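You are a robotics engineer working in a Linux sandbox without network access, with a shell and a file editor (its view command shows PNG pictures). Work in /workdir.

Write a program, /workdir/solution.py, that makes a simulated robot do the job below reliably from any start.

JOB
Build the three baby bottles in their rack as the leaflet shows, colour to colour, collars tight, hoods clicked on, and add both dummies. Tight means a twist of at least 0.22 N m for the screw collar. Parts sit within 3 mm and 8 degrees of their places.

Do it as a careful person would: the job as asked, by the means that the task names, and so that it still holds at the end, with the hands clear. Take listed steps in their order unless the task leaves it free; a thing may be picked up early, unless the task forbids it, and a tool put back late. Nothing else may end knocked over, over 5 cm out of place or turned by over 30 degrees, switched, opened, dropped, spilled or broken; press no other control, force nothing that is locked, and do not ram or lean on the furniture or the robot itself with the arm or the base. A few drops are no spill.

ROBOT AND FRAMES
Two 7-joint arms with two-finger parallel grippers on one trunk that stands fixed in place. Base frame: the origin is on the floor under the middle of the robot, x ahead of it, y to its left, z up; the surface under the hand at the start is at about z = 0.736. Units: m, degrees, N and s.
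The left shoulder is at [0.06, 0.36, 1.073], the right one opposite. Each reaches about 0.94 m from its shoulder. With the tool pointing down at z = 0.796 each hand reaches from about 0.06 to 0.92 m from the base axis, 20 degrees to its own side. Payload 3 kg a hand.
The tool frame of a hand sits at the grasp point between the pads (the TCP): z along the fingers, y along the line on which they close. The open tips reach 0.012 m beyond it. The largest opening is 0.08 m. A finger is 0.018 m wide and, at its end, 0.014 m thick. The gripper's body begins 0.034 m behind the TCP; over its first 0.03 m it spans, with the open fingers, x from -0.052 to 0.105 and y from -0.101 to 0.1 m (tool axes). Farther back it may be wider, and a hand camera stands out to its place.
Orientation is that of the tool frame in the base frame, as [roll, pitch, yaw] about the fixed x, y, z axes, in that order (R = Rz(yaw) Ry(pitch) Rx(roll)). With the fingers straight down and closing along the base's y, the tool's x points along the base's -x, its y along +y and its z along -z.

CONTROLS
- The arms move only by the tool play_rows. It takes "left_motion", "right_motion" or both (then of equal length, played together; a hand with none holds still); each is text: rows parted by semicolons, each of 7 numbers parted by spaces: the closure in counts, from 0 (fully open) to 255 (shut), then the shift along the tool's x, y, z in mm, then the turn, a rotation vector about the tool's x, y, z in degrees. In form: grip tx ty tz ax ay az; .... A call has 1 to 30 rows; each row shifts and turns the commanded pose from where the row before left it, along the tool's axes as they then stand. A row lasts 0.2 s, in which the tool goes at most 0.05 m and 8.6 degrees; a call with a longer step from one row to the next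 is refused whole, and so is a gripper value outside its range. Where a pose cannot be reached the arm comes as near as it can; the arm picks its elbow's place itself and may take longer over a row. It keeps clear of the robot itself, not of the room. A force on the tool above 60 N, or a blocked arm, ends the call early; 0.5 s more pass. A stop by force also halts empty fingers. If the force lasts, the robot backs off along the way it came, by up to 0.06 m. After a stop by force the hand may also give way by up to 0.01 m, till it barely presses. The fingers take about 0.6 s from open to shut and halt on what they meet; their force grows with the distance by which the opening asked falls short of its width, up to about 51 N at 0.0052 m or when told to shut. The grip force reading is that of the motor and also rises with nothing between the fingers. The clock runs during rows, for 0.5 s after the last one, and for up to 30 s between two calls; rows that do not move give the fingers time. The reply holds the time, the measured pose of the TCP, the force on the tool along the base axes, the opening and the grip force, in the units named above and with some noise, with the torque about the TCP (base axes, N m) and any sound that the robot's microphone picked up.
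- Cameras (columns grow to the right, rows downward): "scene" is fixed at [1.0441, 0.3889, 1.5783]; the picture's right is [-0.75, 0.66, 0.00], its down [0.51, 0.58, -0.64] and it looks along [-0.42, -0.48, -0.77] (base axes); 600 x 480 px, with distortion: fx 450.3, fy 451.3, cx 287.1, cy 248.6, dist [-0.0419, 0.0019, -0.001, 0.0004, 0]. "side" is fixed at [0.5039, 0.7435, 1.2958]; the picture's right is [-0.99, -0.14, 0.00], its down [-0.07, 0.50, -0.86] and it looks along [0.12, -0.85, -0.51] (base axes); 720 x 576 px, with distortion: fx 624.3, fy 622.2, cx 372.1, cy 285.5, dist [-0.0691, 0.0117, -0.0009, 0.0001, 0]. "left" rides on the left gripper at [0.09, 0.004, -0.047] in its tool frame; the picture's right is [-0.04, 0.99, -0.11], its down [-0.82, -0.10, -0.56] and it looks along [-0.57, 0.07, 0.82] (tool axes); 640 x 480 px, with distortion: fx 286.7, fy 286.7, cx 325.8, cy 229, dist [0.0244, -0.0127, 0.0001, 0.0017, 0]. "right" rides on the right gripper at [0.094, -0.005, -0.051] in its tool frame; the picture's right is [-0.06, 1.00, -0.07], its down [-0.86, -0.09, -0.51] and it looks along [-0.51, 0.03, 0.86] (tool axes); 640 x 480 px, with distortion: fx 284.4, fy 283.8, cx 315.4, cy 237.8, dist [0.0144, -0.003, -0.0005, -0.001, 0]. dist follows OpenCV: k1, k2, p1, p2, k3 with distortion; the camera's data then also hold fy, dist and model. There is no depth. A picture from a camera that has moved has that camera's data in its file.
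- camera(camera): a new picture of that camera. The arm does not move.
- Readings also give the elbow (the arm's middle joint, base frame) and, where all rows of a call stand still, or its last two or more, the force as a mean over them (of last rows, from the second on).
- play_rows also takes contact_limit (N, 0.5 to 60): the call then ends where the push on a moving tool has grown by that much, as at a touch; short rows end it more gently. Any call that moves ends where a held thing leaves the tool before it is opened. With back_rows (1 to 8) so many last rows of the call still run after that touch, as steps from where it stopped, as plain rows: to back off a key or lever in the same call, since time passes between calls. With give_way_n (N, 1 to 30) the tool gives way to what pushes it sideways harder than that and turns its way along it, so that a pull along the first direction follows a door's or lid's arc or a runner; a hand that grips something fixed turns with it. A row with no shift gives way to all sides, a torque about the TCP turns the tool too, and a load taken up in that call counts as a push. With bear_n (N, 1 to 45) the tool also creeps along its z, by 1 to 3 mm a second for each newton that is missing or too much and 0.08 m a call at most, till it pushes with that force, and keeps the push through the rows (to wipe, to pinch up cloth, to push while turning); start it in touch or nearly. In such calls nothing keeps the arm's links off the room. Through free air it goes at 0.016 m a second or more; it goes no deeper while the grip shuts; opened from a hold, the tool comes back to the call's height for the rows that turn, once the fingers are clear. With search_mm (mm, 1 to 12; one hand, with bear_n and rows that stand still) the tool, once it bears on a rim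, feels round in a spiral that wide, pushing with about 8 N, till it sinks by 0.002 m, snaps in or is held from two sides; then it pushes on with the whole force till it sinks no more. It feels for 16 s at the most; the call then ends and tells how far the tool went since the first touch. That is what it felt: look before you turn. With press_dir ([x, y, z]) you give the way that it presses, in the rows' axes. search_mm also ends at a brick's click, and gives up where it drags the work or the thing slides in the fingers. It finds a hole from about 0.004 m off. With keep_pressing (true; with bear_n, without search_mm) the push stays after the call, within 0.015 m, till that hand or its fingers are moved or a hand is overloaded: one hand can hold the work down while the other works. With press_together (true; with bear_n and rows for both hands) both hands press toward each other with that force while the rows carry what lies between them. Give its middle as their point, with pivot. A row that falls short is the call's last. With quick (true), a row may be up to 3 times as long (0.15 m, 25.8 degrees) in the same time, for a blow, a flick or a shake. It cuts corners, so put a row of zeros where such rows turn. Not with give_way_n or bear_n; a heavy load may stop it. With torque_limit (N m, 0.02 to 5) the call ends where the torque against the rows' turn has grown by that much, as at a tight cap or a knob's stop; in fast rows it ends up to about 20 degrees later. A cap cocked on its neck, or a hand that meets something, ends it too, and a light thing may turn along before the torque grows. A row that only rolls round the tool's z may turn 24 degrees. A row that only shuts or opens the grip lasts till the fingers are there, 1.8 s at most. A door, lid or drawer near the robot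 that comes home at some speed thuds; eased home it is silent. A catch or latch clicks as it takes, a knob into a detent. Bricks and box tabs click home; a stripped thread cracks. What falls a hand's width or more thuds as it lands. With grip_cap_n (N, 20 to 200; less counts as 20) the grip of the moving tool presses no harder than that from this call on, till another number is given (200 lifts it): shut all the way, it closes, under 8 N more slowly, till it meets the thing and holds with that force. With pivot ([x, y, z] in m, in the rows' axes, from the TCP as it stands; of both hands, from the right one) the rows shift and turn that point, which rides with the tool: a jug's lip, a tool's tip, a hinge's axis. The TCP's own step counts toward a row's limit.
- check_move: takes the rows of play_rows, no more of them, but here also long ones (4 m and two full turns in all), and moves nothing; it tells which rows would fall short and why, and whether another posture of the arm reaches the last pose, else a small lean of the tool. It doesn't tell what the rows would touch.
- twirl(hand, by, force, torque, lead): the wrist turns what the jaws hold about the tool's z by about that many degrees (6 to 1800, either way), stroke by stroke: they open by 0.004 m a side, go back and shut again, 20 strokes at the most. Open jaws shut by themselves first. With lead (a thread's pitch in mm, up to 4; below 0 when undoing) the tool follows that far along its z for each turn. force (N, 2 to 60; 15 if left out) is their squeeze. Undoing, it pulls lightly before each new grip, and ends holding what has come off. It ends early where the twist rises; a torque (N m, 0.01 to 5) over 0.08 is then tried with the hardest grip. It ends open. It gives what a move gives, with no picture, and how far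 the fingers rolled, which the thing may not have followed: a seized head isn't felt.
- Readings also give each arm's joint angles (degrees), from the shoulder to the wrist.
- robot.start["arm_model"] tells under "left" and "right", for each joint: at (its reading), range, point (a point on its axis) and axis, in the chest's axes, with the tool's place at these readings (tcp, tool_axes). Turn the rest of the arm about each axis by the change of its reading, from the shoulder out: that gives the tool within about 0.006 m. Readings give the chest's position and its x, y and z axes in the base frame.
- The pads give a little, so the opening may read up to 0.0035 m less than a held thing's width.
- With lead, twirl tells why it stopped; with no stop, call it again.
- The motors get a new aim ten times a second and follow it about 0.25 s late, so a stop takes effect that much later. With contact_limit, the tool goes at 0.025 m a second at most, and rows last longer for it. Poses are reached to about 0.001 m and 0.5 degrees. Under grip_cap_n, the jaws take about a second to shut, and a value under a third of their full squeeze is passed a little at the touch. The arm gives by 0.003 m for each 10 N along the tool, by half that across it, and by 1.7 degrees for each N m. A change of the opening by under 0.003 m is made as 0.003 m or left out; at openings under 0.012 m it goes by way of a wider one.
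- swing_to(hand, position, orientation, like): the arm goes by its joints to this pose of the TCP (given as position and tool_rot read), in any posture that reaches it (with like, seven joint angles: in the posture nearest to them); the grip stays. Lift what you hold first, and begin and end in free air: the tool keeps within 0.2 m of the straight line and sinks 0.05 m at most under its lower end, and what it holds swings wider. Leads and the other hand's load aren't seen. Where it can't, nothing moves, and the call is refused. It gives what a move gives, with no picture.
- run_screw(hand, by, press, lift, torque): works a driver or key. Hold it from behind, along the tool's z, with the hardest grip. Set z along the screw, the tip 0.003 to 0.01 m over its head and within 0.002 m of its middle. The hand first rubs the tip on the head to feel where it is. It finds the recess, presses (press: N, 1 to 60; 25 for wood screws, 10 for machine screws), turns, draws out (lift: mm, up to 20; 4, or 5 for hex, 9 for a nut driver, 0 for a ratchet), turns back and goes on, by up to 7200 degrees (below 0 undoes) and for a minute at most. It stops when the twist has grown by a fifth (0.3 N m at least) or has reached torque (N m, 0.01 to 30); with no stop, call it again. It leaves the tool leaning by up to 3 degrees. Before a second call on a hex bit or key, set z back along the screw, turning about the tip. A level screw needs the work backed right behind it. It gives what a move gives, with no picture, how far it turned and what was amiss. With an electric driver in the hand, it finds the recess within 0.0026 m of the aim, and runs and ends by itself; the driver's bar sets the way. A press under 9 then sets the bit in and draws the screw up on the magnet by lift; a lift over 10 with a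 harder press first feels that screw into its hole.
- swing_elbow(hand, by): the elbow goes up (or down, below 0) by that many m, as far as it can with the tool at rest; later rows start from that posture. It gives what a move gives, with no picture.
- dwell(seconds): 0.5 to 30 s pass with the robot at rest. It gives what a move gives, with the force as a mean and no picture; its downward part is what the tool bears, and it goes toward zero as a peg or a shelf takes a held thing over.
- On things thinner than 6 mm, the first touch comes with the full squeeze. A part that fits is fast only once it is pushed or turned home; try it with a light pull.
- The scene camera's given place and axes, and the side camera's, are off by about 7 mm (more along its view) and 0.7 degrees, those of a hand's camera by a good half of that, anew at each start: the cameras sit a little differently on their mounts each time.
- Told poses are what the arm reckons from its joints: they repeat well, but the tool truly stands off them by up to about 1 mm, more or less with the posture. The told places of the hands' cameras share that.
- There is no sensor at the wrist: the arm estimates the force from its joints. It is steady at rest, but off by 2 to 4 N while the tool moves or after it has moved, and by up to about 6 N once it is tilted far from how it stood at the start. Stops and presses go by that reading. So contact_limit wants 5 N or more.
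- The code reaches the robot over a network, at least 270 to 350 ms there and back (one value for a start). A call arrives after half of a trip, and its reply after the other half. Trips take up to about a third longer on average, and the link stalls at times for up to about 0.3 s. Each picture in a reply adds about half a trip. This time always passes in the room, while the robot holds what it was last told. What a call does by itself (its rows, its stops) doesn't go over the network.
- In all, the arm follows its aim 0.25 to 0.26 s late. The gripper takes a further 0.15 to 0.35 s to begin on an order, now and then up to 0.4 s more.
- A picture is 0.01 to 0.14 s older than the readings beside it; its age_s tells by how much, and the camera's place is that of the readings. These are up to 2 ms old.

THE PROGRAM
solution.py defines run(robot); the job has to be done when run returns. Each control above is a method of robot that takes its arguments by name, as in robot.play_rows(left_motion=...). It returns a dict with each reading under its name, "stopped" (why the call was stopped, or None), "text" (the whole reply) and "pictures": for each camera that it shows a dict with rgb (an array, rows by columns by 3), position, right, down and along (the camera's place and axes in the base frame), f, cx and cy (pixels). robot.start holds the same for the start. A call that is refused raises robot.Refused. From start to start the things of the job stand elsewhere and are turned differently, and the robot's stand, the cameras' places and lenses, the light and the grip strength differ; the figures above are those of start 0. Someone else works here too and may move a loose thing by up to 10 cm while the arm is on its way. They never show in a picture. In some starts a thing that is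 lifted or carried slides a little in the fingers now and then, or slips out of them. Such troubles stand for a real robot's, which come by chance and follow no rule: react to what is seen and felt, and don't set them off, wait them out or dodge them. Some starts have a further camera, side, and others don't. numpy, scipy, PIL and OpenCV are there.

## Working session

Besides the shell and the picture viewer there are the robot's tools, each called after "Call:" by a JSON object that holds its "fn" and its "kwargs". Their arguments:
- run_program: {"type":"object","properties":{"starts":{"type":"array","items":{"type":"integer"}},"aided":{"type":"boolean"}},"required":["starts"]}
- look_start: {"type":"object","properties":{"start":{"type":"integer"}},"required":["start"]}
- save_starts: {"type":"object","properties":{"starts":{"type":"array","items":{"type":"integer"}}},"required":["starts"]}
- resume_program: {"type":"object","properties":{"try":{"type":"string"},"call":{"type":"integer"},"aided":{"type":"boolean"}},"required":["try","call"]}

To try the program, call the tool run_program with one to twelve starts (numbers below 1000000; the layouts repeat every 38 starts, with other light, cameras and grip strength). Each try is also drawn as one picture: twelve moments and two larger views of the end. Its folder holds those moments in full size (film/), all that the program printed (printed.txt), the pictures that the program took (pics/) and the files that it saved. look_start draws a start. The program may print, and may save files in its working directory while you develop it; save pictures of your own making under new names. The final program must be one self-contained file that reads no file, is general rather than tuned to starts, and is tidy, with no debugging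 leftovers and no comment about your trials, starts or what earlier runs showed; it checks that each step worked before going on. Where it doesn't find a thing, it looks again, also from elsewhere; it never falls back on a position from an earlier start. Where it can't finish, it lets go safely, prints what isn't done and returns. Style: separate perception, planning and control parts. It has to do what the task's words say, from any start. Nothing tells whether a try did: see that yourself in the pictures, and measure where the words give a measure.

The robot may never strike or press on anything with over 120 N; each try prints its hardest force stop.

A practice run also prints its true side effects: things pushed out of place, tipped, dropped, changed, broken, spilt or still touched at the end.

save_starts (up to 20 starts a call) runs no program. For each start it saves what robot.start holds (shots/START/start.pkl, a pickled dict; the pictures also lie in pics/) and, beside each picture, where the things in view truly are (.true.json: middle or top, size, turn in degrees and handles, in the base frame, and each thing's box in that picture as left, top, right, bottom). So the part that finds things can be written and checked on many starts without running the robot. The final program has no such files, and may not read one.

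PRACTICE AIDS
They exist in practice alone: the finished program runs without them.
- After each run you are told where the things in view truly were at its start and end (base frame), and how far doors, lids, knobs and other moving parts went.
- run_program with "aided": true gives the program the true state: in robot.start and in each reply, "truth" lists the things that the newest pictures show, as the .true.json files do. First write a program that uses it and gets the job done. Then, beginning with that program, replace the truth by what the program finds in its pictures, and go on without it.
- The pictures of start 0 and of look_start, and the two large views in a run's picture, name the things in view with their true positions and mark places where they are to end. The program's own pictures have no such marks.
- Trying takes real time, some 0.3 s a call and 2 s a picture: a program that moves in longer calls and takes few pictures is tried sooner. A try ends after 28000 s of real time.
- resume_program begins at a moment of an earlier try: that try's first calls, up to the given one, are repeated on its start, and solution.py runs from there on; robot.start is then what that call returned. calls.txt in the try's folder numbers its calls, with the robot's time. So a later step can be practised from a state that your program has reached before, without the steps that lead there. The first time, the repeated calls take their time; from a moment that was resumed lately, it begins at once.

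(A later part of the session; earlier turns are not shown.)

```bash
cd /workdir && cat dev/devtail.py dev/ds.py dev/build.py
```

```text
# ---- dev only ----
import pickle as _pk, time as _time, traceback as _tb
_S = dict(t=0, truth=[], rec=[], quiet=False)
def _f(x):
    if isinstance(x, (float, np.floating)) or (isinstance(x, np.ndarray) and x.ndim == 0): return ('%.2f' if abs(x) < 10 else '%.1f') % x
    if isinstance(x, np.ndarray): return '[' + ' '.join('%.1f' % v for v in x.ravel()) + ']'
    return str(x)
_LINES = []
def note(*a):
    _LINES.append('%4d ' % _S['t'] + ' '.join(_f(x) for x in a))
    if _S.get('echo'): _print(_LINES[-1])
_print = print
def print(*a):
    note('PRINT', *a); _print(*a)
def true_off(body, axes):
    T = [t for t in _S['truth'] if body.kind == t['name'].split()[1] and norm(1000 * np.array(t['centre']) - body.centre) < 30]
    return 'true%s t%d' % (_f((1000 * np.array(T[0]['centre']) - body.centre) @ axes[:3, :3]), T[0]['tilt']) if T else ''
def stack_truth(seat, hand):
    if not _S['truth']: return ''
    T = {t['name'].split()[1]: t for t in _S['truth'] if norm(1000 * np.array(t['centre'][:2]) - seat.centre[:2]) < 15}
    if 'collar' in T and 'bottle' in T: return 'b %d rel %d dz %d' % (T['bottle']['yaw'], (T['bottle']['yaw'] - T['collar']['yaw']) % 360, 1000 * (T['collar']['centre'][2] - T['bottle']['centre'][2]) + .5)
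    return 'b %d' % T['bottle']['yaw'] if 'bottle' in T else ''
class _Rec:
    def __init__(s, robot): s.robot = robot; s.start = robot.start; s.Refused = robot.Refused
    def __getattr__(s, name):
        def call(**k):
            try: r = getattr(s.robot, name)(**k)
            except s.robot.Refused as e:
                note('REFUSED', name, e); _S['rec'].append((name, k, None)); raise
            _S['rec'].append((name, k, {**r, 'pictures': {c: {a: b for a, b in p.items() if a != 'rgb'} for c, p in (r.get('pictures') or {}).items()}}))
            _S['t'] = r.get('time_s', _S['t']); _S['truth'] = r.get('truth') or _S['truth']
            if name != 'camera':
                ex = [l for l in r['text'].split('\n') if not l.startswith(('left_', 'right_', 'time_s', 'chest', 'left joints', 'right joints', 'stops so far', 'stopped in'))]
                if ex or (r['stopped'] and 'contact_limit' not in k): note('   >>', str(r['stopped'])[:100], ' | '.join(ex)[:200])
            return r
        return call
_S['sights'] = []; _S['cams'] = {}
_look = Hand.look
def _tagged(hand):
    v = _look(hand); v.key = (sum(c[0] == 'camera' for c in _S['rec']) - 1, hand.side, v.gap); _S['cams'][hand.side] = hand.camera; return v
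Hand.look = _tagged
def _logged(name):
    f = getattr(Scene, name)
    def g(*a, **k):
        top = not _S.get('depth'); _S['depth'] = _S.get('depth', 0) + 1
        try:
            if top and _S['rec']: _S['sights'].append((name, _S['t'], _pk.dumps(_plain((a, k))), _S['truth']))
            return f(*a, **k)
        finally: _S['depth'] -= 1
    setattr(Scene, name, g)
def _plain(x, memo=None):
    memo = {} if memo is None else memo
    if isinstance(x, View): return {'@': 'View', 'key': x.key}
    if isinstance(x, (Scene, Body, Step)):
        if id(x) not in memo:
            memo[id(x)] = d = {'@': type(x).__name__}; d.update({k: _plain(v, memo) for k, v in vars(x).items()})
        return memo[id(x)]
    if isinstance(x, (list, tuple)): return type(x)(_plain(y, memo) for y in x)
    if isinstance(x, dict): return {k: _plain(v, memo) for k, v in x.items()}
    return np.float32(x) if isinstance(x, np.ndarray) and x.size > 100 else x
for _n in ('find_rack', 'take_stock', 'update', 'track_rack', 'track', 'held', 'aim', 'sighting'): _logged(_n)
_run = run
def run(robot):
    t0, c0 = _time.time(), _time.process_time()
    try: _run(_Rec(robot))
    except Exception: print(_tb.format_exc()[-900:])
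    note('real', _time.time() - t0, 'cpu', _time.process_time() - c0)
    if not _S.get('echo'):
        _pk.dump(({k: v for k, v in robot.start.items() if k != 'pictures'}, _S['rec']), open('rec.pkl', 'wb')); _pk.dump((_S['sights'], {k: vars(c) for k, c in _S['cams'].items()}), open('sights.pkl', 'wb')); open('notes.txt', 'w').write('\n'.join(_LINES) + '\n')
import sys,pickle,glob,time
import numpy as np
np.set_printoptions(precision=2,suppress=True,linewidth=220)
src=''.join(open(f).read() for f in sorted(glob.glob('/workdir/src/p*.py'))); open('/workdir/dev/cur.py','w').write(src+open('/workdir/dev/devtail.py').read())
from cur import *
import cur
del print
def load(d):
    st,L,Q=pickle.load(open(d+'/log.pkl','rb'))
    cams={s:Camera(st['pictures'][s],Arm(st,s).tool) for s in('left','right')}; V=[]; T={}
    for side,tag,pic,tr in [(s,'start',st['pictures'][s],st['truth']) for s in cams]+L:
        v=View(cams[side],pic,80); v.tag=tag; v.side=side; v.pic=pic; V.append(v)
        for t in tr: T[(t['name'],tuple(np.round(np.array(t['centre'])*1000)))]=t
    out=[]
    for t in T.values():
        t=dict(t,kind=t['name'].split()[1],c=1000*np.array(t['centre']))
        if all(norm(t['c']-o['c'])>5 for o in out): out.append(t)
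    return st,cams,V,out
DIRS=sorted(glob.glob('/workdir/runs/01[56]_start*'))
def draw(v,bodies,z=1,col=(255,0,0),crop=None):
    im=cv2.resize(np.uint8(v.pic['rgb'] if hasattr(v,'pic') else v.image),None,fx=z,fy=z,interpolation=cv2.INTER_CUBIC)
    for b in bodies:
        X=apply(b.placing,b.shape.outline(b.local(v.eye))[0]); X=X[v.shows(X,[o for o in bodies if o is not b])]
        for p in v.project(X): cv2.circle(im,tuple(((p+.5)*z*16-8).astype(int)),8,col,-1,cv2.LINE_AA,4)
    if crop is not None:
        c=(v.project(crop[0][None])[0]+.5)*z; im=cv2.getRectSubPix(im,(crop[1],crop[2]),(float(c[0]),float(c[1])))
    return im
def sheet(ims,cols,out='/workdir/pics/m.png'):
    ims=list(ims)
    while len(ims)%cols: ims.append(ims[0]*0)
    cv2.imwrite(out,np.vstack([np.hstack(ims[i:i+cols]) for i in range(0,len(ims),cols)])[...,::-1])
def loadcal(d):
    st,cams,V,T=load(d); p,k,C=pickle.load(open(d+'/cal.pkl','rb'))
    for s,c in cams.items(): c.mount,c.gains,c.chromas=C[s]; c.chromas[:TABLE]=CHROMAS[:TABLE]
    for v in V: v.develop()
    return 500*(st['left_position'][1]+st['right_position'][1]),cams,V,T,Body('rack',p,k)

class Run:
    """Perception calls of a recorded try: .calls = [(name, t, blob, truth)], .args(i) rebuilds scene and views."""
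    def __init__(s,d):
        s.d=d=d if '/' in d else glob.glob('/workdir/runs/'+d)[0]
        s.st,s.rec=pickle.load(open(d+'/rec.pkl','rb')); s.calls,C=pickle.load(open(d+'/sights.pkl','rb')); s.cams={}; s.V={}
        for k,v in C.items(): s.cams[k]=c=Camera.__new__(Camera); vars(c).update(v); c.chromas[:TABLE]=CHROMAS[:TABLE]
        s.files=sorted([f for f in glob.glob(d+'/pics/*.png') if '/000_' not in f],key=lambda f:int(f.split('/')[-1].split('_')[0])); s.shots=[r for n,k,r in s.rec if n=='camera']
    def view(s,key):
        if key not in s.V:
            i,side,gap=key; pic=dict(s.shots[i]['pictures'][side],rgb=cv2.imread(s.files[i])[...,::-1].copy())
            if len(s.V)>30: s.V.clear()
            v=s.V[key]=View(s.cams[side],pic,gap); v.pic=pic; v.key=key; v.file=s.files[i]
        return s.V[key]
    def args(s,i):
        memo={}
        def b(x):
            if isinstance(x,dict) and '@' in x:
                if x['@']=='View': return s.view(x['key'])
                if id(x) not in memo:
                    c=getattr(cur,x['@']); memo[id(x)]=o=c.__new__(c); vars(o).update({k:b(v) for k,v in x.items() if k!='@'})
                return memo[id(x)]
            if isinstance(x,dict): return {k:b(v) for k,v in x.items()}
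            if isinstance(x,(list,tuple)): return type(x)(b(y) for y in x)
            return x
        return b(pickle.loads(s.calls[i][2]))
    def find(s,name,t): return min((i for i,c in enumerate(s.calls) if c[0]==name),key=lambda i:abs(s.calls[i][1]-t-.5))
    def redo(s,i):
        a,k=s.args(i); return getattr(Scene,s.calls[i][0])(*a,**k)
def plan_view(sc,z=.6):
    im=np.full((int(900*z),int(1700*z),3),255,np.uint8); f=lambda p:(int((sc.middle+850-p[1])*z),int((1150-p[0])*z))
    for p in sc.free_spots: cv2.circle(im,f(p),1,(200,255,200),-1)
    for p in sc.walls: cv2.circle(im,f(p),2,(0,0,0),-1)
    for b in sc.bodies():
        for p in b.points: cv2.circle(im,f(p),0,(150,150,150) if b.colour==ANY else (0,0,255),-1)
    for b in sc.loose: cv2.putText(im,b.name,f(b.centre),0,.4,(255,0,0))
    return im
import glob,sys,re
src=''.join(open(f).read() for f in sorted(glob.glob('/workdir/src/p*.py')))
if len(sys.argv)>1 and sys.argv[1]=='final': src=''.join(l for l in src.splitlines(True) if not l.rstrip().endswith('# dev'))
else: src+=open('/workdir/dev/devtail.py').read()+''.join(open(f).read() for f in sys.argv[1:])
compile(src,'solution.py','exec'); open('/workdir/solution.py','w').write(src); print(len(src.splitlines()),'lines')
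```

```bash
cd /workdir && ls runs/019_start0 && wc runs/019_start*/notes.txt && cut -c1-170 runs/019_start0/notes.txt | grep -v " rack \[" | head -230
```

```text
calls.txt
film
film.png
notes.txt
pics
printed.txt
rec.pkl
sights.pkl
solution.py
  420  4351 22978 runs/019_start0/notes.txt
  364  4047 21605 runs/019_start20/notes.txt
  404  4132 21755 runs/019_start25/notes.txt
  322  3480 18347 runs/019_start35/notes.txt
 1510 16010 84685 total
  92 found dummy [637.0 -545.5 757.4] 0.00 0.70
  92 found yellow hood [807.4 -356.6 754.2] 0.00 0.65
  92 found green collar [502.5 -332.8 748.6] 0.00 0.64
  92 found blue hood [440.9 -289.8 754.9] 0.00 0.64
  92 found dummy [825.9 -480.2 757.5] 0.00 0.62
  92 found green hood [466.1 36.2 755.1] 0.00 0.59
  92 found blue collar [551.8 -15.8 748.8] 0.00 0.58
  92 found vent [492.5 -405.7 767.6] 0.00 0.58
  92 found green bottle [844.4 170.4 789.7] 0.00 0.56
  92 found teat [466.5 -30.6 754.7] 0.00 0.55
  92 found yellow collar [580.7 76.6 749.2] 0.00 0.55
  92 found blue bottle [643.9 313.2 788.7] 0.00 0.55
  92 found vent [758.5 -447.8 766.7] 0.00 0.54
  92 found teat [600.1 146.8 754.7] 0.00 0.49
  92 found teat [808.5 250.2 754.3] 0.00 0.46
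  92 found vent [470.2 -151.6 767.1] 0.00 0.46
  92 found yellow bottle [530.1 232.1 788.7] 0.00 0.36
  92 the bottle at the blue ring left 3.19 lean -5
 108  track blue bottle [0.4 -0.9 -0.5] 0.00 0.62
 117  grip 33.5 35.0 [1.5 -0.5 0.3]
 124  held blue bottle [-0.1 -0.9 -0.4] [-0.0 -0.1] 0.45 0.48 true[1.3 0.2 0.1] t0
 126  held blue bottle [-0.1 0.1 0.1] [-0.1 -0.1] 0.49 0.51 true[1.8 0.5 -0.2] t0
 130  down [0.5 -1.0 1.0] [1.3 1.6 3.8] 33.0 
 133  sight blue bottle [1.0 -0.8 0.7] 0.17 0.56 true[-0.8 0.9 -0.0] t0
 133 the bottle at the green ring left 5.90 lean -5
 136  track green bottle [0.5 -0.4 -0.8] 0.00 0.62
 146  grip 33.8 35.0 [0.0 0.4 -1.8]
 152  held green bottle [-0.1 -0.5 0.3] [-0.0 0.2] 0.57 0.57 true[1.5 -0.1 -0.6] t0
 154  held green bottle [-0.1 -0.0 0.1] [-0.0 -0.0] 0.58 0.59 true[1.2 0.5 -0.9] t0
 158  down [0.4 -0.4 1.1] [-2.2 -0.8 6.7] 33.8 
 161  sight green bottle [1.2 -0.2 0.7] 0.11 0.60 true[-0.1 1.1 -0.0] t0
 161 the bottle at the yellow ring left 4.65 lean 0
 164  track yellow bottle [1.1 -0.8 -0.6] 0.00 0.57
 171  grip 33.5 35.0 [-0.4 0.4 -0.2]
 178  held yellow bottle [-0.0 -0.5 -0.1] [-0.0 0.2] 0.61 0.64 true[1.7 0.2 -0.4] t0
 180  held yellow bottle [-0.0 -0.0 0.0] [-0.0 -0.0] 0.64 0.67 true[1.4 0.7 -0.1] t0
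 184  down [0.1 -0.3 0.9] [0.6 -1.0 3.4] 33.3 
 188  sight yellow bottle [0.7 0.3 0.9] 0.05 0.35 true[0.2 1.3 -0.1] t0
 188 the vent at the blue ring left 2.60 lean -5
 191  track vent [0.3 -0.6 -0.1] 0.00 0.38
 199  grip 12.0 12.6 [0.2 2.2 1.0]
 204  held vent [0.5 -0.3 0.8] [-1.2 -0.1] 0.42 0.44 true[-0.4 0.1 0.6] t0
 204  aim bottle [-1.2 0.2 0.1] 0.49 0.64 true[0.9 -0.4 -0.6] t0
 204  sight blue bottle [0.8 -0.6 0.2] 0.32 0.48 true[-0.8 0.3 0.3] t0
 206  held vent [-0.9 -0.0 0.1] [1.8 -0.0] 0.48 0.48 true[0.8 0.4 -0.3] t1
 206  aim bottle [-1.3 0.1 0.1] 0.53 0.61 true[1.1 0.0 -0.3] t0
 213  down [0.3 -0.4 0.9] [-1.7 1.5 5.3] 12.0 
 216  sight vent [0.7 -0.5 0.8] 0.49 0.46 true[-0.5 0.4 -0.1] t0
 216 the vent at the green ring right 3.12 lean 0
 228  track vent [-1.3 0.0 -0.0] 0.00 0.00
 228 PRINT Setback with the vent at the green ring: the part is not where it was.
 247  track dummy [1.0 1.5 0.5] 0.00 0.68
 247  track yellow hood [0.4 -0.0 0.4] 0.00 0.65
 247  track green collar [1.8 -0.5 0.9] 0.00 0.60
 247  track dummy [0.8 0.0 0.1] 0.00 0.74
 247 found vent [710.6 -548.6 748.3] 74.7 0.46
 247 the vent at the green ring right 6.39 lean 5
 252  track vent [-0.2 -0.8 -0.1] 0.00 0.60
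 260  grip 12.0 12.6 [-0.5 -0.3 2.1]
 265  held vent [-0.0 -0.6 0.6] [0.1 -0.7] 0.48 0.48 true[-1.2 -0.1 1.0] t0
 265  aim bottle [-1.1 -0.5 -0.1] 0.44 0.51 true[-0.5 -0.4 -0.1] t0
 265  sight green bottle [1.2 0.8 0.4] 0.43 0.52 true[0.4 -0.0 -0.3] t0
 269  held vent [-0.2 -0.2 -0.0] [0.5 0.5] 0.45 0.45 true[-0.6 -0.2 0.6] t1
 269  aim bottle [-1.0 -0.5 -0.1] 0.44 0.53 true[-0.5 -0.6 -0.2] t0
 278  down [-1.0 -0.2 1.1] [-1.0 0.1 5.3] 12.0 
 281  sight vent [-0.5 0.4 1.4] 0.22 0.45 true[0.3 0.3 -1.0] t0
 281 the vent at the yellow ring right 44.0 lean -44
 287  track vent [0.6 -0.9 0.1] 76.3 0.55
 295  grip 12.0 12.6 [-0.1 -1.1 2.9]
 301  held vent [-0.2 -0.3 0.4] [0.3 -0.6] 0.37 0.37 true[0.1 1.1 0.2] t1
 301  aim bottle [-0.8 -1.0 0.8] 0.42 0.50 true[1.6 -0.8 -2.0] t0
 301  sight yellow bottle [0.2 1.0 1.0] 0.66 0.45 true[1.9 -0.3 -0.7] t0
 305  held vent [0.1 0.1 0.0] [-0.1 -0.1] 0.37 0.37 true[0.2 0.9 0.1] t1
 305  aim bottle [-1.1 -0.5 1.1] 0.45 0.49 true[1.5 -0.6 -2.0] t0
 311  down [1.1 1.0 0.4] [1.8 -0.2 5.2] 12.0 
 314  sight vent [-0.4 1.8 1.1] 0.31 0.63 true[1.1 -0.9 -0.5] t0
 314 the teat at the blue ring left 5.40 lean -5
 328  track teat [-0.5 0.7 0.3] 0.00 0.41
 339  grip 19.8 25.1 [1.1 1.3 -0.5]
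 343  held teat [-3.6 -0.6 2.8] [3.2 -0.4] 0.29 0.39 true[2.9 -0.3 -2.4] t0
 343  aim vent [-1.2 0.1 0.1] 0.50 0.50 true[0.7 -0.2 -0.9] t0
 343  sight vent [0.3 -0.2 1.3] 1.22 0.41 true[-0.1 -0.2 -0.5] t0
 348  held teat [0.3 0.0 -0.3] [3.8 0.5] 0.28 0.39 true[3.1 0.8 -2.4] t3
 348  aim vent [0.6 -0.0 -0.0] 0.29 0.32 true[-1.0 0.1 -0.8] t0
 352  held teat [-0.1 -0.1 0.0] [-1.1 -0.8] 0.29 0.39 true[2.6 0.4 -2.1] t7
 352  aim vent [0.4 0.0 0.0] 0.32 0.32 true[-0.7 0.2 -0.9] t0
 365  down [0.5 -0.3 10.2] [0.3 0.5 0.7] 17.3 
 366  held teat [1.0 -0.0 0.3] [10.2 -0.1] 0.29 0.42 true[4.6 -0.1 -2.9] t11
 366  aim vent [-0.4 -0.1 -0.0] 0.28 0.28 true[-0.5 0.9 -0.7] t0
 366  sight vent [0.8 -0.7 1.2] 0.34 0.44 true[0.4 0.5 -0.5] t0
 373  held teat [0.1 -0.1 -0.3] [1.0 0.3] 0.29 0.42 true[4.3 0.2 -3.2] t1
 373  aim vent [-0.2 0.7 -0.0] 0.33 0.38 true[1.1 0.1 -0.5] t0
 385  down [-0.6 -0.1 10.0] [1.7 1.1 0.7] 17.3 
 386  held teat [-0.1 -0.1 0.4] [-1.4 0.6] 0.29 0.44 true[3.8 0.4 -3.5] t2
 386  aim vent [-0.1 0.3 -0.0] 0.40 0.43 true[-0.0 -0.1 -0.8] t0
 386  sight vent [0.2 -0.3 0.4] 0.33 0.41 true[-0.3 0.0 0.4] t0
 391  held teat [0.1 0.1 -0.3] [1.0 -0.1] 0.29 0.41 true[4.4 0.7 -3.4] t1
 391  aim vent [-0.1 0.1 -0.0] 0.34 0.36 true[0.2 -0.0 -0.7] t0
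 404  down [-1.0 0.6 9.3] [2.0 1.3 -0.5] 17.5 
 406  held teat [-0.0 -0.3 0.3] [-0.3 0.1] 0.31 0.45 true[4.7 -0.1 -2.9] t0
 406  aim vent [-0.1 -0.0 -0.0] 0.48 0.51 true[0.3 -0.0 -0.7] t0
 406  sight vent [-0.0 -0.1 0.5] 0.45 0.49 true[0.0 0.1 0.3] t0
 410  held teat [0.1 0.2 -0.4] [1.3 -0.5] 0.28 0.41 true[5.1 0.1 -2.7] t0
 410  aim vent [-0.2 -0.1 -0.0] 0.36 0.40 true[0.4 -0.0 -0.7] t0
 422  down [-0.5 -0.1 10.1] [0.6 2.3 -1.4] 24.0 
 424  held teat [-1.0 0.2 2.1] [-11.3 2.6] 0.21 0.30 true[5.6 0.2 -5.2] t1
 424  aim vent [0.7 0.3 0.1] 0.49 0.51 true[0.9 -0.4 -0.7] t0
 424  sight vent [1.1 0.2 0.6] 0.40 0.48 true[0.0 0.8 0.3] t0
 430  held teat [-0.3 -0.1 0.7] [-5.0 0.7] 0.19 0.27 true[5.6 0.4 -5.3] t10
 433 PRINT Setback with the teat at the blue ring: the part has shifted in the fingers.
 438  held teat [7.0 0.3 -4.8] [11.3 -1.0] 0.17 0.28 true[-0.8 0.0 -0.6] t16
 447  set down [0.2 0.0 -1.9] [0.4 -0.3 0.2]
 450  track teat [-0.0 1.6 0.4] 0.11 0.42
 462  track blue collar [1.3 0.7 0.2] 0.00 0.55
 462  track yellow collar [1.1 0.5 -0.1] 0.00 0.48
 462  track dummy [0.3 0.1 0.2] 0.00 0.38
 462  track yellow hood [0.0 0.1 0.2] 0.00 0.55
 462  track teat [-1.2 -0.5 1.7] 0.11 0.44
 462  sight vent [-0.9 0.7 0.9] 0.30 0.53 true[-0.4 -0.3 -0.4] t0
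 462  sight vent [1.2 0.4 0.9] 0.34 0.48 true[-0.1 0.5 -0.4] t0
 462 the teat at the blue ring left 2.52 lean -5
 469  track teat [-0.0 1.6 0.1] 0.11 0.42
 478  grip 18.0 25.1 [1.6 1.7 0.9]
 482  held teat [-2.1 -0.7 1.8] [2.5 -0.1] 0.38 0.50 true[1.8 0.6 -1.6] t0
 482  aim vent [-1.4 0.8 0.1] 0.46 0.46 true[1.1 0.8 -0.8] t0
 482  sight vent [1.2 0.0 0.7] 0.10 0.44 true[0.0 1.0 -0.1] t0
 487  held teat [-0.0 -0.0 -0.1] [0.3 0.0] 0.35 0.47 true[2.1 -0.2 -2.1] t2
 487  aim vent [0.6 0.7 -0.0] 0.28 0.29 true[-0.9 0.6 -0.8] t0
 500  down [0.0 0.5 10.1] [2.1 1.8 -0.4] 24.3 
 502  held teat [0.5 0.2 0.7] [4.1 3.9] 0.20 0.26 true[3.5 0.3 -2.7] t8
 504 PRINT Setback with the teat at the blue ring: the part has shifted in the fingers.
 507  held teat [0.4 0.3 0.9] [3.8 3.4] 0.14 0.20 true[3.1 0.1 -3.4] t10
 513  set down [0.3 -0.5 -0.2] [0.6 0.1 2.5]
 516  track teat [-0.4 0.9 0.3] 0.20 0.41
 529  track blue collar [-0.2 -0.1 -0.3] 0.00 0.54
 529  track yellow collar [-0.2 -0.1 -0.4] 0.00 0.46
 529  track dummy [0.2 0.2 0.0] 0.00 0.35
 529  track yellow hood [0.2 -0.2 -0.1] 0.00 0.52
 529  track teat [-0.2 -1.7 0.7] 0.20 0.48
 529  sight vent [-1.0 0.7 1.1] 0.37 0.52 true[-0.4 -0.2 -0.4] t0
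 529  sight vent [0.6 0.6 1.0] 0.64 0.50 true[-0.6 0.4 -0.3] t0
 529 the teat at the blue ring left 2.50 lean -5
 536  track teat [-0.3 1.7 -0.0] 0.20 0.42
 546  grip 17.5 25.1 [2.7 -0.4 0.6]
 550  held teat [-1.7 -0.8 2.4] [1.8 -0.4] 0.41 0.51 true[2.2 0.4 -1.6] t0
 550  aim vent [-0.6 0.8 0.1] 0.45 0.45 true[1.1 -0.2 -0.9] t0
 550  sight vent [1.0 0.3 0.5] 0.38 0.44 true[-0.9 0.5 0.3] t0
 552  held teat [-1.0 -0.1 0.3] [-3.3 -0.1] 0.43 0.54 true[3.0 0.8 -2.4] t2
 552  aim vent [-0.7 0.7 0.0] 0.31 0.33 true[1.2 0.2 -0.8] t0
 555  held teat [0.3 0.0 -0.1] [3.2 0.1] 0.44 0.57 true[2.8 0.5 -1.7] t2
 555  aim vent [-0.8 0.7 0.1] 0.33 0.34 true[1.4 0.1 -0.7] t0
 559  held teat [0.1 0.0 -0.1] [0.5 0.2] 0.43 0.53 true[2.5 0.0 -1.9] t1
 559  aim vent [-0.7 0.8 0.0] 0.32 0.34 true[1.1 -0.1 -0.7] t0
 569  down [0.2 0.8 0.3] [-0.4 1.1 3.9] 24.3 
 572  sight teat [0.4 1.7 1.4] 1.65 0.42 true[0.9 0.2 0.4] t0
 572 the teat at the green ring left 5.97 lean 0
 576  track teat [-0.2 1.0 0.1] 0.00 0.48
 584  grip 19.0 25.1 [1.3 2.1 -1.8]
 589  held teat [-3.7 -0.7 3.1] [2.5 0.0] 0.38 0.51 true[4.0 0.1 -2.2] t0
 589  aim vent [0.2 -0.4 0.0] 0.40 0.40 true[1.0 -0.1 -1.1] t0
 589  sight vent [-0.3 0.1 0.6] 0.91 0.40 true[-0.6 0.7 0.6] t0
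 594  held teat [0.1 0.1 -0.1] [1.9 0.4] 0.33 0.46 true[3.6 -0.2 -2.8] t3
 594  aim vent [0.1 -0.4 0.0] 0.39 0.39 true[1.5 -0.2 -1.2] t0
 608  down [-0.1 -0.2 7.6] [1.7 0.7 1.1] 24.0 
 609  held teat [4.0 0.7 -2.1] [-17.0 0.7] 0.24 0.34 true[0.9 -0.5 -1.5] t4
 609  aim vent [0.5 -0.1 0.0] 0.39 0.39 true[2.1 0.2 -1.3] t0
 609  sight vent [-0.3 0.6 0.6] 0.89 0.39 true[-0.7 1.7 0.8] t0
 615  held teat [-0.0 -0.2 0.1] [-0.3 0.1] 0.21 0.29 true[1.0 -0.7 -1.6] t21
 615  aim vent [-0.1 -0.0 0.0] 0.40 0.40 true[2.1 -0.1 -1.8] t0
 626  down [0.3 0.2 13.8] [1.1 2.4 2.0] 24.0 
 628  held teat [1.3 0.1 -2.2] [-8.1 0.3] 0.30 0.37 true[-2.5 -0.7 -0.8] t9
 628  aim vent [-0.7 0.1 0.2] 0.39 0.39 true[1.3 0.3 -1.7] t0
 628  sight vent [0.2 -0.1 0.8] 0.21 0.38 true[-0.4 1.1 0.6] t0
 634  held teat [5.5 0.6 -5.7] [3.6 -2.2] 0.23 0.33 true[-8.1 -0.5 5.0] t18
 634  aim vent [-1.3 -0.1 0.5] 0.42 0.42 true[1.9 0.3 -2.4] t0
 636  held teat [1.4 0.3 0.4] [5.3 -1.1] 0.18 0.26 true[-10.3 -1.1 5.2] t13
 638 PRINT Setback with the teat at the green ring: the part has shifted in the fingers.
 641  held teat [0.0 0.1 -0.0] [0.1 -0.8] 0.26 0.37 true[-8.6 -1.4 5.4] t4
 641 PRINT Setback with the teat at the green ring: the part has shifted too far in the fingers.
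 644  held teat [-0.4 -0.1 0.6] [-1.2 -0.4] 0.27 0.36 true[-8.0 -1.3 4.5] t5
 644 PRINT Setback with the teat at the green ring: the part has shifted too far in the fingers.
 647  held teat [-1.3 -0.1 1.3] [-0.5 -0.2] 0.29 0.37 true[-7.0 -1.6 3.0] t4
 647 PRINT Setback with the teat at the green ring: the part has shifted too far in the fingers.
 647 the teat at the green ring left 10.2 lean 10
 650  track teat [-0.3 -0.3 -0.0] 0.00 0.42
 660  grip 17.5 25.1 [0.0 1.1 -1.4]
 665  held teat [-2.2 -0.7 1.8] [2.1 0.2] 0.43 0.59 true[2.1 -0.0 -1.6] t1
 665  aim vent [-0.2 -0.8 -0.0] 0.47 0.47 true[1.1 0.2 -1.0] t0
 665  sight vent [-0.5 0.5 0.8] 0.48 0.47 true[0.6 0.5 0.3] t0
 669  held teat [-0.0 0.0 -0.0] [0.2 0.1] 0.41 0.58 true[1.8 0.5 -1.1] t2
 669  aim vent [-0.2 -0.7 -0.1] 0.44 0.46 true[1.1 0.2 -0.8] t0
 680  down [0.2 0.0 0.1] [1.3 1.4 4.2] 23.8 
 683  sight teat [0.8 1.8 1.7] 0.85 0.43 true[-0.8 0.0 0.4] t0
 727  track blue hood [0.1 0.0 0.7] 0.00 0.60
 727  track green hood [0.2 -0.6 -0.4] 0.00 0.57
 727  track green collar [-2.2 0.4 -0.6] 0.00 0.64
 727  track dummy [-1.1 -0.1 -0.1] 0.00 0.65
 727  track blue collar [-2.0 -0.8 -0.4] 0.00 0.61
 727  track yellow collar [-1.7 -0.3 -0.1] 0.00 0.56
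 727  track dummy [-1.7 -0.4 -0.2] 0.00 0.68
 727  track yellow hood [-1.1 -0.2 0.1] 0.00 0.64
 727  sight teat [-0.3 0.8 -1.5] 1.20 0.00 
 727  sight teat [0.8 1.5 1.2] 0.21 0.50 true[-0.0 0.3 0.6] t0
 727  sight teat [1.3 1.5 1.1] 0.40 0.46 true[0.8 0.9 0.7] t0
 727  sight vent [-0.4 1.6 1.1] 0.64 0.50 true[0.8 -0.3 -0.4] t0
 727 found teat [673.2 35.4 746.8] 107.5 0.46
 727 PRINT Setback with the teat at the yellow ring: no hand gets at the part.
 749  track blue hood [-0.2 0.1 0.3] 0.00 0.63
 749  track green hood [-1.0 0.8 0.2] 0.00 0.65
 749  track green collar [0.3 0.6 0.5] 0.00 0.59
 749  track blue collar [-0.7 0.4 0.0] 0.00 0.50
 749  track yellow collar [-0.6 0.8 -0.1] 0.00 0.47
 749  track teat [-0.6 0.4 -0.8] 109.8 0.54
 749  sight teat [1.2 1.8 1.5] 0.20 0.51 true[-0.2 -0.5 0.7] t0
 749  sight vent [-0.4 1.4 1.5] 0.69 0.50 true[1.0 -0.6 -0.3] t0
 749 PRINT Setback with the teat at the yellow ring: no hand gets at the part.
 769  track yellow hood [0.2 -0.1 -0.3] 0.00 0.60
 769  track blue hood [-0.2 -0.3 -0.8] 0.00 0.56
 769  track green hood [0.2 -0.8 0.2] 0.00 0.58
 769  track green collar [-0.4 0.2 -0.2] 0.00 0.68
 769  track blue collar [0.0 -0.4 -0.1] 0.00 0.60
 769  track yellow collar [-0.1 -0.5 -0.0] 0.00 0.40
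 769  track teat [-0.6 -1.0 -0.2] 108.1 0.53
 769  sight teat [0.8 0.9 1.4] 1.32 0.52 true[0.5 0.6 0.8] t0
 769  sight vent [-0.2 1.4 1.0] 0.26 0.44 true[1.1 -0.5 0.2] t0
 769 PRINT Setback with the teat at the yellow ring: no hand gets at the part.
 786  track yellow hood [0.1 -0.1 -0.1] 0.00 0.61
 786  track green hood [0.3 0.2 -0.3] 0.00 0.59
 786  track green collar [0.4 -0.5 -0.6] 0.00 0.67
 786  track blue collar [0.4 0.1 -0.2] 0.00 0.61
```

```bash
cd /workdir; for s in 0 25 35 20; do echo == $s; grep -E " run | tight | touch | press |the collar|the hood|sight .*(collar|hood)" runs/019_start$s/notes.txt | cut -c1-150; done
```

```text
== 0
 845 the collar at the blue ring left 8.73 lean -5
 892  sight blue collar [0.4 -1.2 0.3] 0.75 0.51 true[-0.5 0.4 0.6] t0
 913  run 240 3.40 0.01 -4.37 b -104 rel 152 dz 56
 929  run 240 2.70 0.12 -5.87 b -108 rel 28 dz 54
 946  run 240 0.50 0.20 -6.67 b 13 rel 28 dz 54
 963  tight 0 0.32 0.33 [-5.1 3.7 38.0] [0.9 0.1 -1.9] b 1 rel 45 dz 53
 980  tight 7 0.19 0.30 [-0.9 3.7 41.0] [0.5 -2.2 -1.7] b -28 rel 46 dz 53
 997  tight 13 0.22 0.27 [3.5 5.7 41.2] [0.7 -3.1 -1.9] b -48 rel 46 dz 53
1001  sight blue collar [0.3 1.0 1.4] 0.85 0.53 true[-0.6 0.6 -0.1] t0
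1001 the collar at the green ring right 10.5 lean 10
1044  sight green collar [-0.4 -0.4 0.5] 0.59 0.46 true[0.3 0.4 -0.4] t0
1064  run 240 3.50 0.01 -4.10 b -66 rel 227 dz 56
1078  run 240 3.10 0.00 -6.60 b -77 rel 97 dz 54
1093  run 240 0.60 0.03 -6.90 b 47 rel 101 dz 54
1112  tight 0 0.22 0.34 [-1.0 0.5 37.3] [1.3 0.1 -2.9] b 27 rel 111 dz 54
1129  tight 7 0.19 0.25 [-0.3 -2.1 41.1] [-0.6 1.6 -3.2] b -4 rel 111 dz 53
1145  tight 13 0.40 0.33 [2.6 -4.7 41.7] [-1.8 1.8 -3.0] b -31 rel 114 dz 53
1150  sight green collar [-0.8 0.9 1.5] 0.31 0.49 true[0.5 -0.9 -1.2] t0
1150 the hood at the blue ring left 9.69 lean -5
1187  sight blue collar [0.2 0.4 0.7] 0.32 0.51 true[-0.7 0.9 0.0] t0
1206  sight blue hood [0.8 -0.2 2.7] 1.29 0.44 true[-0.3 -0.5 0.7] t0
1220  touch [-0.5 -0.8 6.1] [2.5 1.0 2.6] 
1222  press [0.2 -1.2 4.1] [-1.3 2.2 14.4] heard: snap
1224  press [1.0 -1.5 3.9] [-3.9 1.9 30.3] heard: snap
1226  press [2.3 -2.1 4.0] [-4.4 2.6 44.9] heard: snap
1228  sight blue hood [0.2 -0.7 1.2] 0.45 0.46 true[0.4 0.1 1.3] t0
1228 the hood at the green ring left 10.7 lean -5
1252  sight green collar [-0.5 0.2 1.1] 0.61 0.52 true[-0.5 0.8 0.0] t0
1278  sight green hood [0.7 1.1 3.5] 0.37 0.48 true[0.6 0.1 0.7] t0
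1298  touch [-0.4 -0.1 7.7] [0.5 -0.6 1.5] heard: snap
1300  press [0.3 0.6 4.5] [-1.3 -2.0 14.5] heard: snap
1302  press [1.1 1.4 4.5] [-4.2 -3.1 30.0] heard: snap
1304  press [1.7 2.2 4.5] [-6.5 -5.4 45.0] heard: snap
1306  sight green hood [0.2 1.1 2.2] 0.43 0.48 true[0.1 0.0 1.0] t0
== 25
 874 the collar at the blue ring left 0.69 lean 0
 910  sight blue collar [0.8 0.2 2.3] 0.64 0.47 true[-0.4 0.8 -0.6] t0
 926  run 180 1.50 -0.08 -2.44 b -35 rel 327 dz 57
 942  run 180 2.10 0.05 -5.04 b -36 rel 147 dz 55
 956  run 180 2.10 0.00 -6.24 b -36 rel 328 dz 53
 969  run 180 1.00 0.17 -7.94 b -120 rel 64 dz 52
 987  tight 0 0.30 0.33 [-3.3 -0.9 41.9] [1.3 0.3 -1.3] b -150 rel 64 dz 52
1004  tight 7 0.33 0.36 [3.3 -2.6 41.8] [0.9 1.0 -1.3] b -180 rel 64 dz 52
1023  tight 13 0.30 0.31 [6.0 1.0 41.9] [-0.9 0.1 -1.6] b 150 rel 63 dz 52
1027  sight blue collar [-0.3 -1.1 1.3] 0.67 0.53 true[-0.1 0.5 -0.6] t0
1027 the collar at the green ring right 10.3 lean -10
1071  sight green collar [-0.8 0.6 2.3] 0.91 0.48 true[-0.1 1.0 -0.5] t0
1098  run 230 2.70 -0.02 -2.53 b 81 rel 119 dz 56
1113  run 230 2.20 0.09 -5.43 b 79 rel 347 dz 54
1130  run 230 2.20 0.11 -7.83 b 29 rel 166 dz 52
1146  run 230 0.10 0.20 -6.93 b 159 rel 167 dz 52
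1164  tight 0 0.35 0.28 [-0.9 -1.2 40.8] [2.3 -0.7 -2.0] b 131 rel 166 dz 52
1180  tight 7 0.25 0.24 [-0.5 -6.5 39.1] [1.4 0.9 -3.1] b 107 rel 167 dz 52
1197  tight 13 0.43 0.33 [-1.4 -10.1 40.7] [1.2 1.7 -1.8] b 82 rel 167 dz 52
1201  sight green collar [0.6 0.9 2.0] 0.48 0.55 true[-0.1 -0.5 -0.9] t0
1201 the hood at the blue ring left 13.8 lean 10
1232  sight blue collar [-0.3 -1.2 1.1] 0.77 0.50 true[-0.4 0.4 -0.2] t0
1248  sight blue hood [0.2 0.1 3.2] 1.85 0.43 true[0.1 0.1 -0.3] t0
1259  touch [-0.9 0.7 5.7] [-0.2 1.0 -1.1] 
1261  press [0.1 0.0 3.3] [-3.3 1.1 14.2] heard: snap
1263  press [1.5 -0.2 3.2] [-6.4 1.6 29.6] heard: snap
1265  press [2.1 -1.0 3.1] [-9.2 3.9 45.7] heard: snap
1268  sight blue hood [0.8 -0.3 1.4] 0.30 0.44 true[-0.5 0.6 0.5] t0
1268 the hood at the green ring left 2.89 lean 0
1288  sight green collar [0.8 0.5 1.0] 0.48 0.52 true[-0.5 -0.1 -0.4] t0
1308  sight green collar [0.9 0.6 1.2] 0.53 0.52 true[-0.3 0.0 -0.3] t0
1327  sight green hood [-0.2 1.4 3.0] 2.22 0.47 true[0.5 -0.9 0.2] t0
1336  touch [-0.8 0.5 5.4] [-0.8 -0.3 -1.1] heard: snap
1338  press [0.9 -0.1 3.6] [-4.1 0.7 15.1] heard: snap
1340  press [2.1 -0.4 3.6] [-7.1 1.4 29.2] heard: snap
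1343  press [2.5 -0.4 3.5] [-9.3 0.9 43.3] heard: snap
1345  sight green hood [0.6 0.2 1.7] 1.21 0.45 true[-0.3 0.2 0.4] t0
== 35
 578 the collar at the green ring right 7.74 lean 0
 589 PRINT Setback with the collar at the green ring: the part is not where it was.
 606 the collar at the green ring right 4.70 lean 0
 643  sight green collar [0.9 0.6 0.7] 1.00 0.46 true[0.6 -2.2 1.3] t0
 663  run 240 3.00 0.09 -2.51 b -121 rel 5 dz 54
 678  run 240 2.30 0.08 -5.31 b -163 rel 203 dz 52
 694  run 240 0.70 0.22 -6.81 b -38 rel 208 dz 52
 714  tight 0 0.16 0.27 [0.0 0.6 44.0] [1.7 0.7 -1.5] b -54 rel 220 dz 52
 732  tight 7 0.16 0.15 [-8.9 -5.6 43.0] [4.1 1.6 -0.8] b -77 rel 220 dz 52
 750  tight 13 0.28 0.21 [-7.4 -1.0 39.9] [2.9 1.8 -0.6] b -105 rel 220 dz 52
 755  sight green collar [-0.7 -0.0 1.7] 0.14 0.43 true[2.3 -0.1 2.2] t0
 755 the collar at the yellow ring left 17.6 lean 15
 791  sight yellow collar [0.6 0.3 0.1] 0.22 0.47 
 811  run 240 2.80 0.10 -4.00 b -60
 826  run 240 2.50 -0.11 -5.30 b -102
 842  run 240 0.00 0.24 -6.00 b 23
 862  tight 0 0.39 0.37 [-1.9 -0.7 40.6] [1.1 -0.1 -4.0] b 3
 877  tight 7 0.54 0.34 [-3.9 3.3 40.4] [2.8 -1.3 -4.1] b -20
 895  tight 13 0.61 0.43 [-6.7 10.9 41.0] [4.4 -1.6 -3.9] b -44
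 899  sight yellow collar [0.8 -0.6 1.7] 0.38 0.57 
 899 the hood at the green ring right 15.6 lean -5
 928  sight green collar [0.2 0.2 -0.3] 0.82 0.58 true[0.0 -1.8 2.5] t0
 953  sight green hood [1.4 -0.5 3.0] 1.34 0.47 true[1.7 -1.8 2.8] t0
 972  touch [-0.6 0.5 8.6] [-0.4 1.3 -0.3] heard: snap
 974  press [0.9 -0.4 5.7] [-3.7 2.1 16.1] heard: snap
 976  press [1.9 -0.1 5.6] [-5.8 2.2 31.0] heard: snap
 978  press [2.3 -0.2 5.5] [-8.3 3.8 45.2] heard: snap
 981  sight green hood [2.5 -2.9 3.7] 1.63 0.48 true[0.5 0.6 0.1] t0
 981 the hood at the yellow ring left 2.82 lean 0
1003  sight yellow collar [0.9 -0.3 1.9] 0.37 0.51 
1022  sight yellow hood [0.1 0.5 3.4] 1.36 0.51 
1032  touch [-0.9 0.3 6.5] [-0.3 0.8 -1.8] 
1034  press [-0.2 0.0 3.9] [-2.2 2.2 15.8] heard: snap
1036  press [0.9 0.0 3.8] [-5.3 1.8 28.9] heard: snap
1038  press [1.8 0.0 3.8] [-8.3 2.0 44.4] heard: snap
1041  sight yellow hood [0.6 0.8 2.4] 0.65 0.49 
== 20
 520 the collar at the blue ring left 4.16 lean -5
 549  sight blue collar [-0.5 -0.1 2.4] 0.75 0.48 true[-0.0 0.8 -0.6] t0
 570  run 110 1.60 0.13 -2.00 b 67 rel 164 dz 62
 585  run 110 1.20 -0.01 -3.50 b 66 rel 274 dz 61
 602  run 110 1.20 -0.05 -5.80 b 66 rel 23 dz 60
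 619  run 110 1.40 -0.06 -5.90 b 65 rel 131 dz 58
 634  run 110 1.30 0.08 -6.70 b 64 rel 241 dz 57
 650  run 110 1.10 0.06 -7.80 b 43 rel 329 dz 56
 668  run 110 -0.10 0.13 -7.70 b -63 rel 333 dz 56
 688  tight 0 0.07 0.31 [-3.6 1.6 39.4] [1.6 0.1 -5.0] b -85 rel 342 dz 56
 707  tight 7 -0.04 0.20 [-5.2 -1.3 39.6] [0.8 -0.0 -4.7] b -111 rel 348 dz 56
 726  tight 13 0.01 0.22 [-6.3 -4.0 40.6] [0.4 0.4 -4.1] b -144 rel 348 dz 56
 731  sight blue collar [0.4 0.4 1.7] 0.67 0.63 true[0.5 0.7 -1.3] t0
 731 the collar at the green ring left 30.3 lean 28
 776  sight green collar [-1.0 -0.2 2.1] 0.27 0.51 true[0.3 0.6 -0.3] t0
 800  run 240 2.80 0.19 -2.23 b -159 rel 237 dz 61
 817  run 240 2.70 0.01 -6.03 b -160 rel 116 dz 58
 832  run 240 2.10 0.02 -7.63 b 122 rel 277 dz 56
 849  tight 0 -0.06 0.10 [-1.4 1.4 40.0] [2.5 1.0 -1.0] b 100 rel 285 dz 56
 866  tight 7 0.23 0.19 [-9.1 -1.1 38.6] [2.5 -0.4 -1.1] b 76 rel 291 dz 56
 882  tight 13 0.26 0.31 [-10.6 -1.0 39.1] [4.4 0.6 -1.0] b 46 rel 290 dz 56
 887  sight green collar [1.0 0.6 1.3] 1.04 0.53 true[-0.5 0.4 -1.0] t0
 943  sight green collar [-0.8 0.3 -0.4] 1.74 0.04 true[19.2 -0.9 3.0] t11
 943  sight blue collar [0.8 -0.0 1.5] 0.16 0.45 true[-1.1 1.0 -0.9] t0
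 943 the hood at the blue ring right 21.2 lean -10
 975  sight blue collar [1.0 0.7 1.2] 0.94 0.47 true[-1.1 -0.2 -0.3] t0
 975 PRINT Setback with the hood at the blue ring: the part has shifted too far in the fingers.
1008  sight blue collar [0.2 0.1 1.3] 1.03 0.42 true[-0.3 -0.5 0.1] t0
1008 the hood at the blue ring right 19.5 lean -10
1034  sight blue collar [0.9 0.5 1.5] 0.47 0.47 true[-1.1 -0.1 -0.3] t0
1034 PRINT Setback with the hood at the blue ring: the part has shifted too far in the fingers.
1074  sight blue collar [0.4 0.1 1.2] 2.05 0.51 true[-0.2 -0.3 0.2] t0
1074 the hood at the blue ring right 19.1 lean -10
1101  sight blue collar [0.8 0.5 1.7] 0.25 0.44 true[-0.8 -0.3 -0.5] t0
1101 PRINT Setback with the hood at the blue ring: the part has shifted too far in the fingers.
1131  sight blue collar [0.2 0.2 1.4] 0.73 0.42 true[-0.4 -0.8 -0.1] t0
1131 the hood at the blue ring right 19.5 lean -10
1157  sight blue collar [1.0 0.5 1.4] 0.94 0.42 true[-1.0 -0.4 -0.3] t0
1176  sight blue hood [0.1 1.0 2.8] 1.14 0.40 true[0.8 0.4 0.6] t0
1197  touch [-0.3 1.1 6.9] [1.4 0.0 -0.8] heard: snap
1199  press [0.5 0.3 4.6] [-1.1 1.2 15.3] heard: snap
1201  press [1.5 -0.4 4.3] [-3.9 2.4 29.9] heard: snap
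1203  press [1.6 -0.7 4.2] [-6.3 3.5 45.8] heard: snap
1206  sight blue hood [0.8 -0.4 1.9] 0.37 0.52 true[0.1 0.8 0.5] t0
1233  sight blue hood [0.9 0.7 1.8] 0.36 0.52 true[0.1 0.2 0.6] t0
1262  sight blue hood [0.9 0.8 2.4] 0.55 0.47 true[-0.0 0.4 0.0] t0
```

```bash
cd /workdir && for s in 25 35 20; do echo == $s; grep -E "teat|grip .* 2[3-7]\.[0-9] " runs/019_start$s/notes.txt | grep -v -E "track|found"| cut -c1-150; done
```

```text
== 25
 795 the teat at the blue ring left 0.19 lean 0
 812  grip 17.4 24.5 [-0.6 -0.2 -0.4]
 816  held teat [-1.5 -0.3 0.8] [6.8 -0.1] 0.51 0.52 true[1.6 0.1 0.4] t0
 820  held teat [-0.7 -0.0 -0.2] [-6.0 -0.0] 0.56 0.58 true[2.0 0.3 0.5] t7
 824  held teat [-0.1 0.0 0.2] [-0.9 0.2] 0.53 0.55 true[1.9 -0.0 -0.2] t1
 837  sight teat [-2.6 1.0 2.5] 0.13 0.51 true[2.0 -1.2 -1.4] t0
 837 the teat at the green ring left 4.80 lean 0
 850  grip 17.4 24.5 [1.3 0.5 -0.2]
 858  held teat [1.5 -0.3 -0.1] [11.9 -0.1] 0.46 0.47 true[-1.5 -0.5 1.0] t0
 862  held teat [-3.4 0.1 0.7] [-11.7 0.4] 0.57 0.58 true[2.3 -0.1 0.1] t12
 866  held teat [0.0 -0.0 0.0] [0.1 -0.1] 0.56 0.57 true[2.2 0.4 0.1] t1
 874  sight teat [-1.6 2.6 2.4] 1.80 0.54 true[1.2 -0.4 -1.2] t0
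 894  sight teat [-1.8 0.3 2.1] 0.45 0.51 true[1.1 -0.5 -1.1] t0
1055  sight teat [-2.2 0.2 3.9] 1.68 0.51 true[2.0 2.7 -2.5] t0
== 35
 508 the teat at the green ring left 6.74 lean 5
 522  grip 17.4 24.3 [-0.2 -0.1 -1.3]
 528  held teat [-2.6 0.5 2.0] [1.6 0.1] 0.56 0.58 true[3.5 0.2 -2.1] t0
 530  held teat [-0.0 -0.0 0.0] [-0.0 -0.1] 0.52 0.55 true[3.4 0.2 -2.2] t2
 544  sight teat [-1.5 1.8 1.9] 1.17 0.56 true[0.6 -0.4 -0.5] t0
 544 the teat at the yellow ring left 8.61 lean 5
 556  grip 17.7 24.3 [-0.8 -0.2 0.1]
 561  held teat [-2.9 0.3 2.9] [2.2 -0.7] 0.49 0.52 true[2.0 0.1 -2.1] t0
 565  held teat [-0.0 0.0 0.0] [0.1 0.1] 0.49 0.51 true[1.7 0.6 -2.1] t3
 578  sight teat [-1.3 -0.2 2.2] 0.89 0.53 true[0.9 -0.5 -0.9] t0
 629  sight teat [-0.5 0.2 1.7] 1.11 0.48 true[0.7 -1.5 0.9] t0
 779  sight teat [0.1 0.9 1.1] 1.41 0.54 true[-0.3 0.2 0.9] t0
== 20
 442 the teat at the blue ring left 8.50 lean -5
 464  grip 18.5 26.3 [0.3 0.2 4.1]
 470  held teat [-2.8 0.2 1.9] [2.2 -0.1] 0.53 0.57 true[2.4 1.1 0.0] t0
 473  held teat [0.0 -0.0 0.0] [0.2 -0.1] 0.53 0.57 true[2.6 0.3 -0.5] t2
 484  sight teat [-2.3 0.5 2.0] 1.65 0.53 true[0.9 0.5 -1.7] t0
 484 the teat at the green ring left 3.33 lean 0
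 497  grip 18.5 26.3 [1.1 -0.2 1.4]
 501  held teat [-2.5 0.3 2.0] [2.5 -0.1] 0.51 0.57 true[2.2 0.4 0.3] t0
 506  held teat [-0.0 0.0 -0.0] [-0.0 0.0] 0.50 0.55 true[1.6 0.6 -0.1] t3
 520  sight teat [-2.6 2.0 1.7] 1.51 0.50 true[1.2 -0.1 -1.8] t0
 537  sight teat [-2.0 0.2 1.9] 1.09 0.54 true[0.6 0.6 -1.8] t0
 759  sight teat [-1.8 0.6 0.9] 2.04 0.63 true[-0.3 0.9 -0.7] t0
 943  sight teat [-2.6 0.8 -0.8] 4.48 0.01 true[25.9 -2.4 3.3] t11
```

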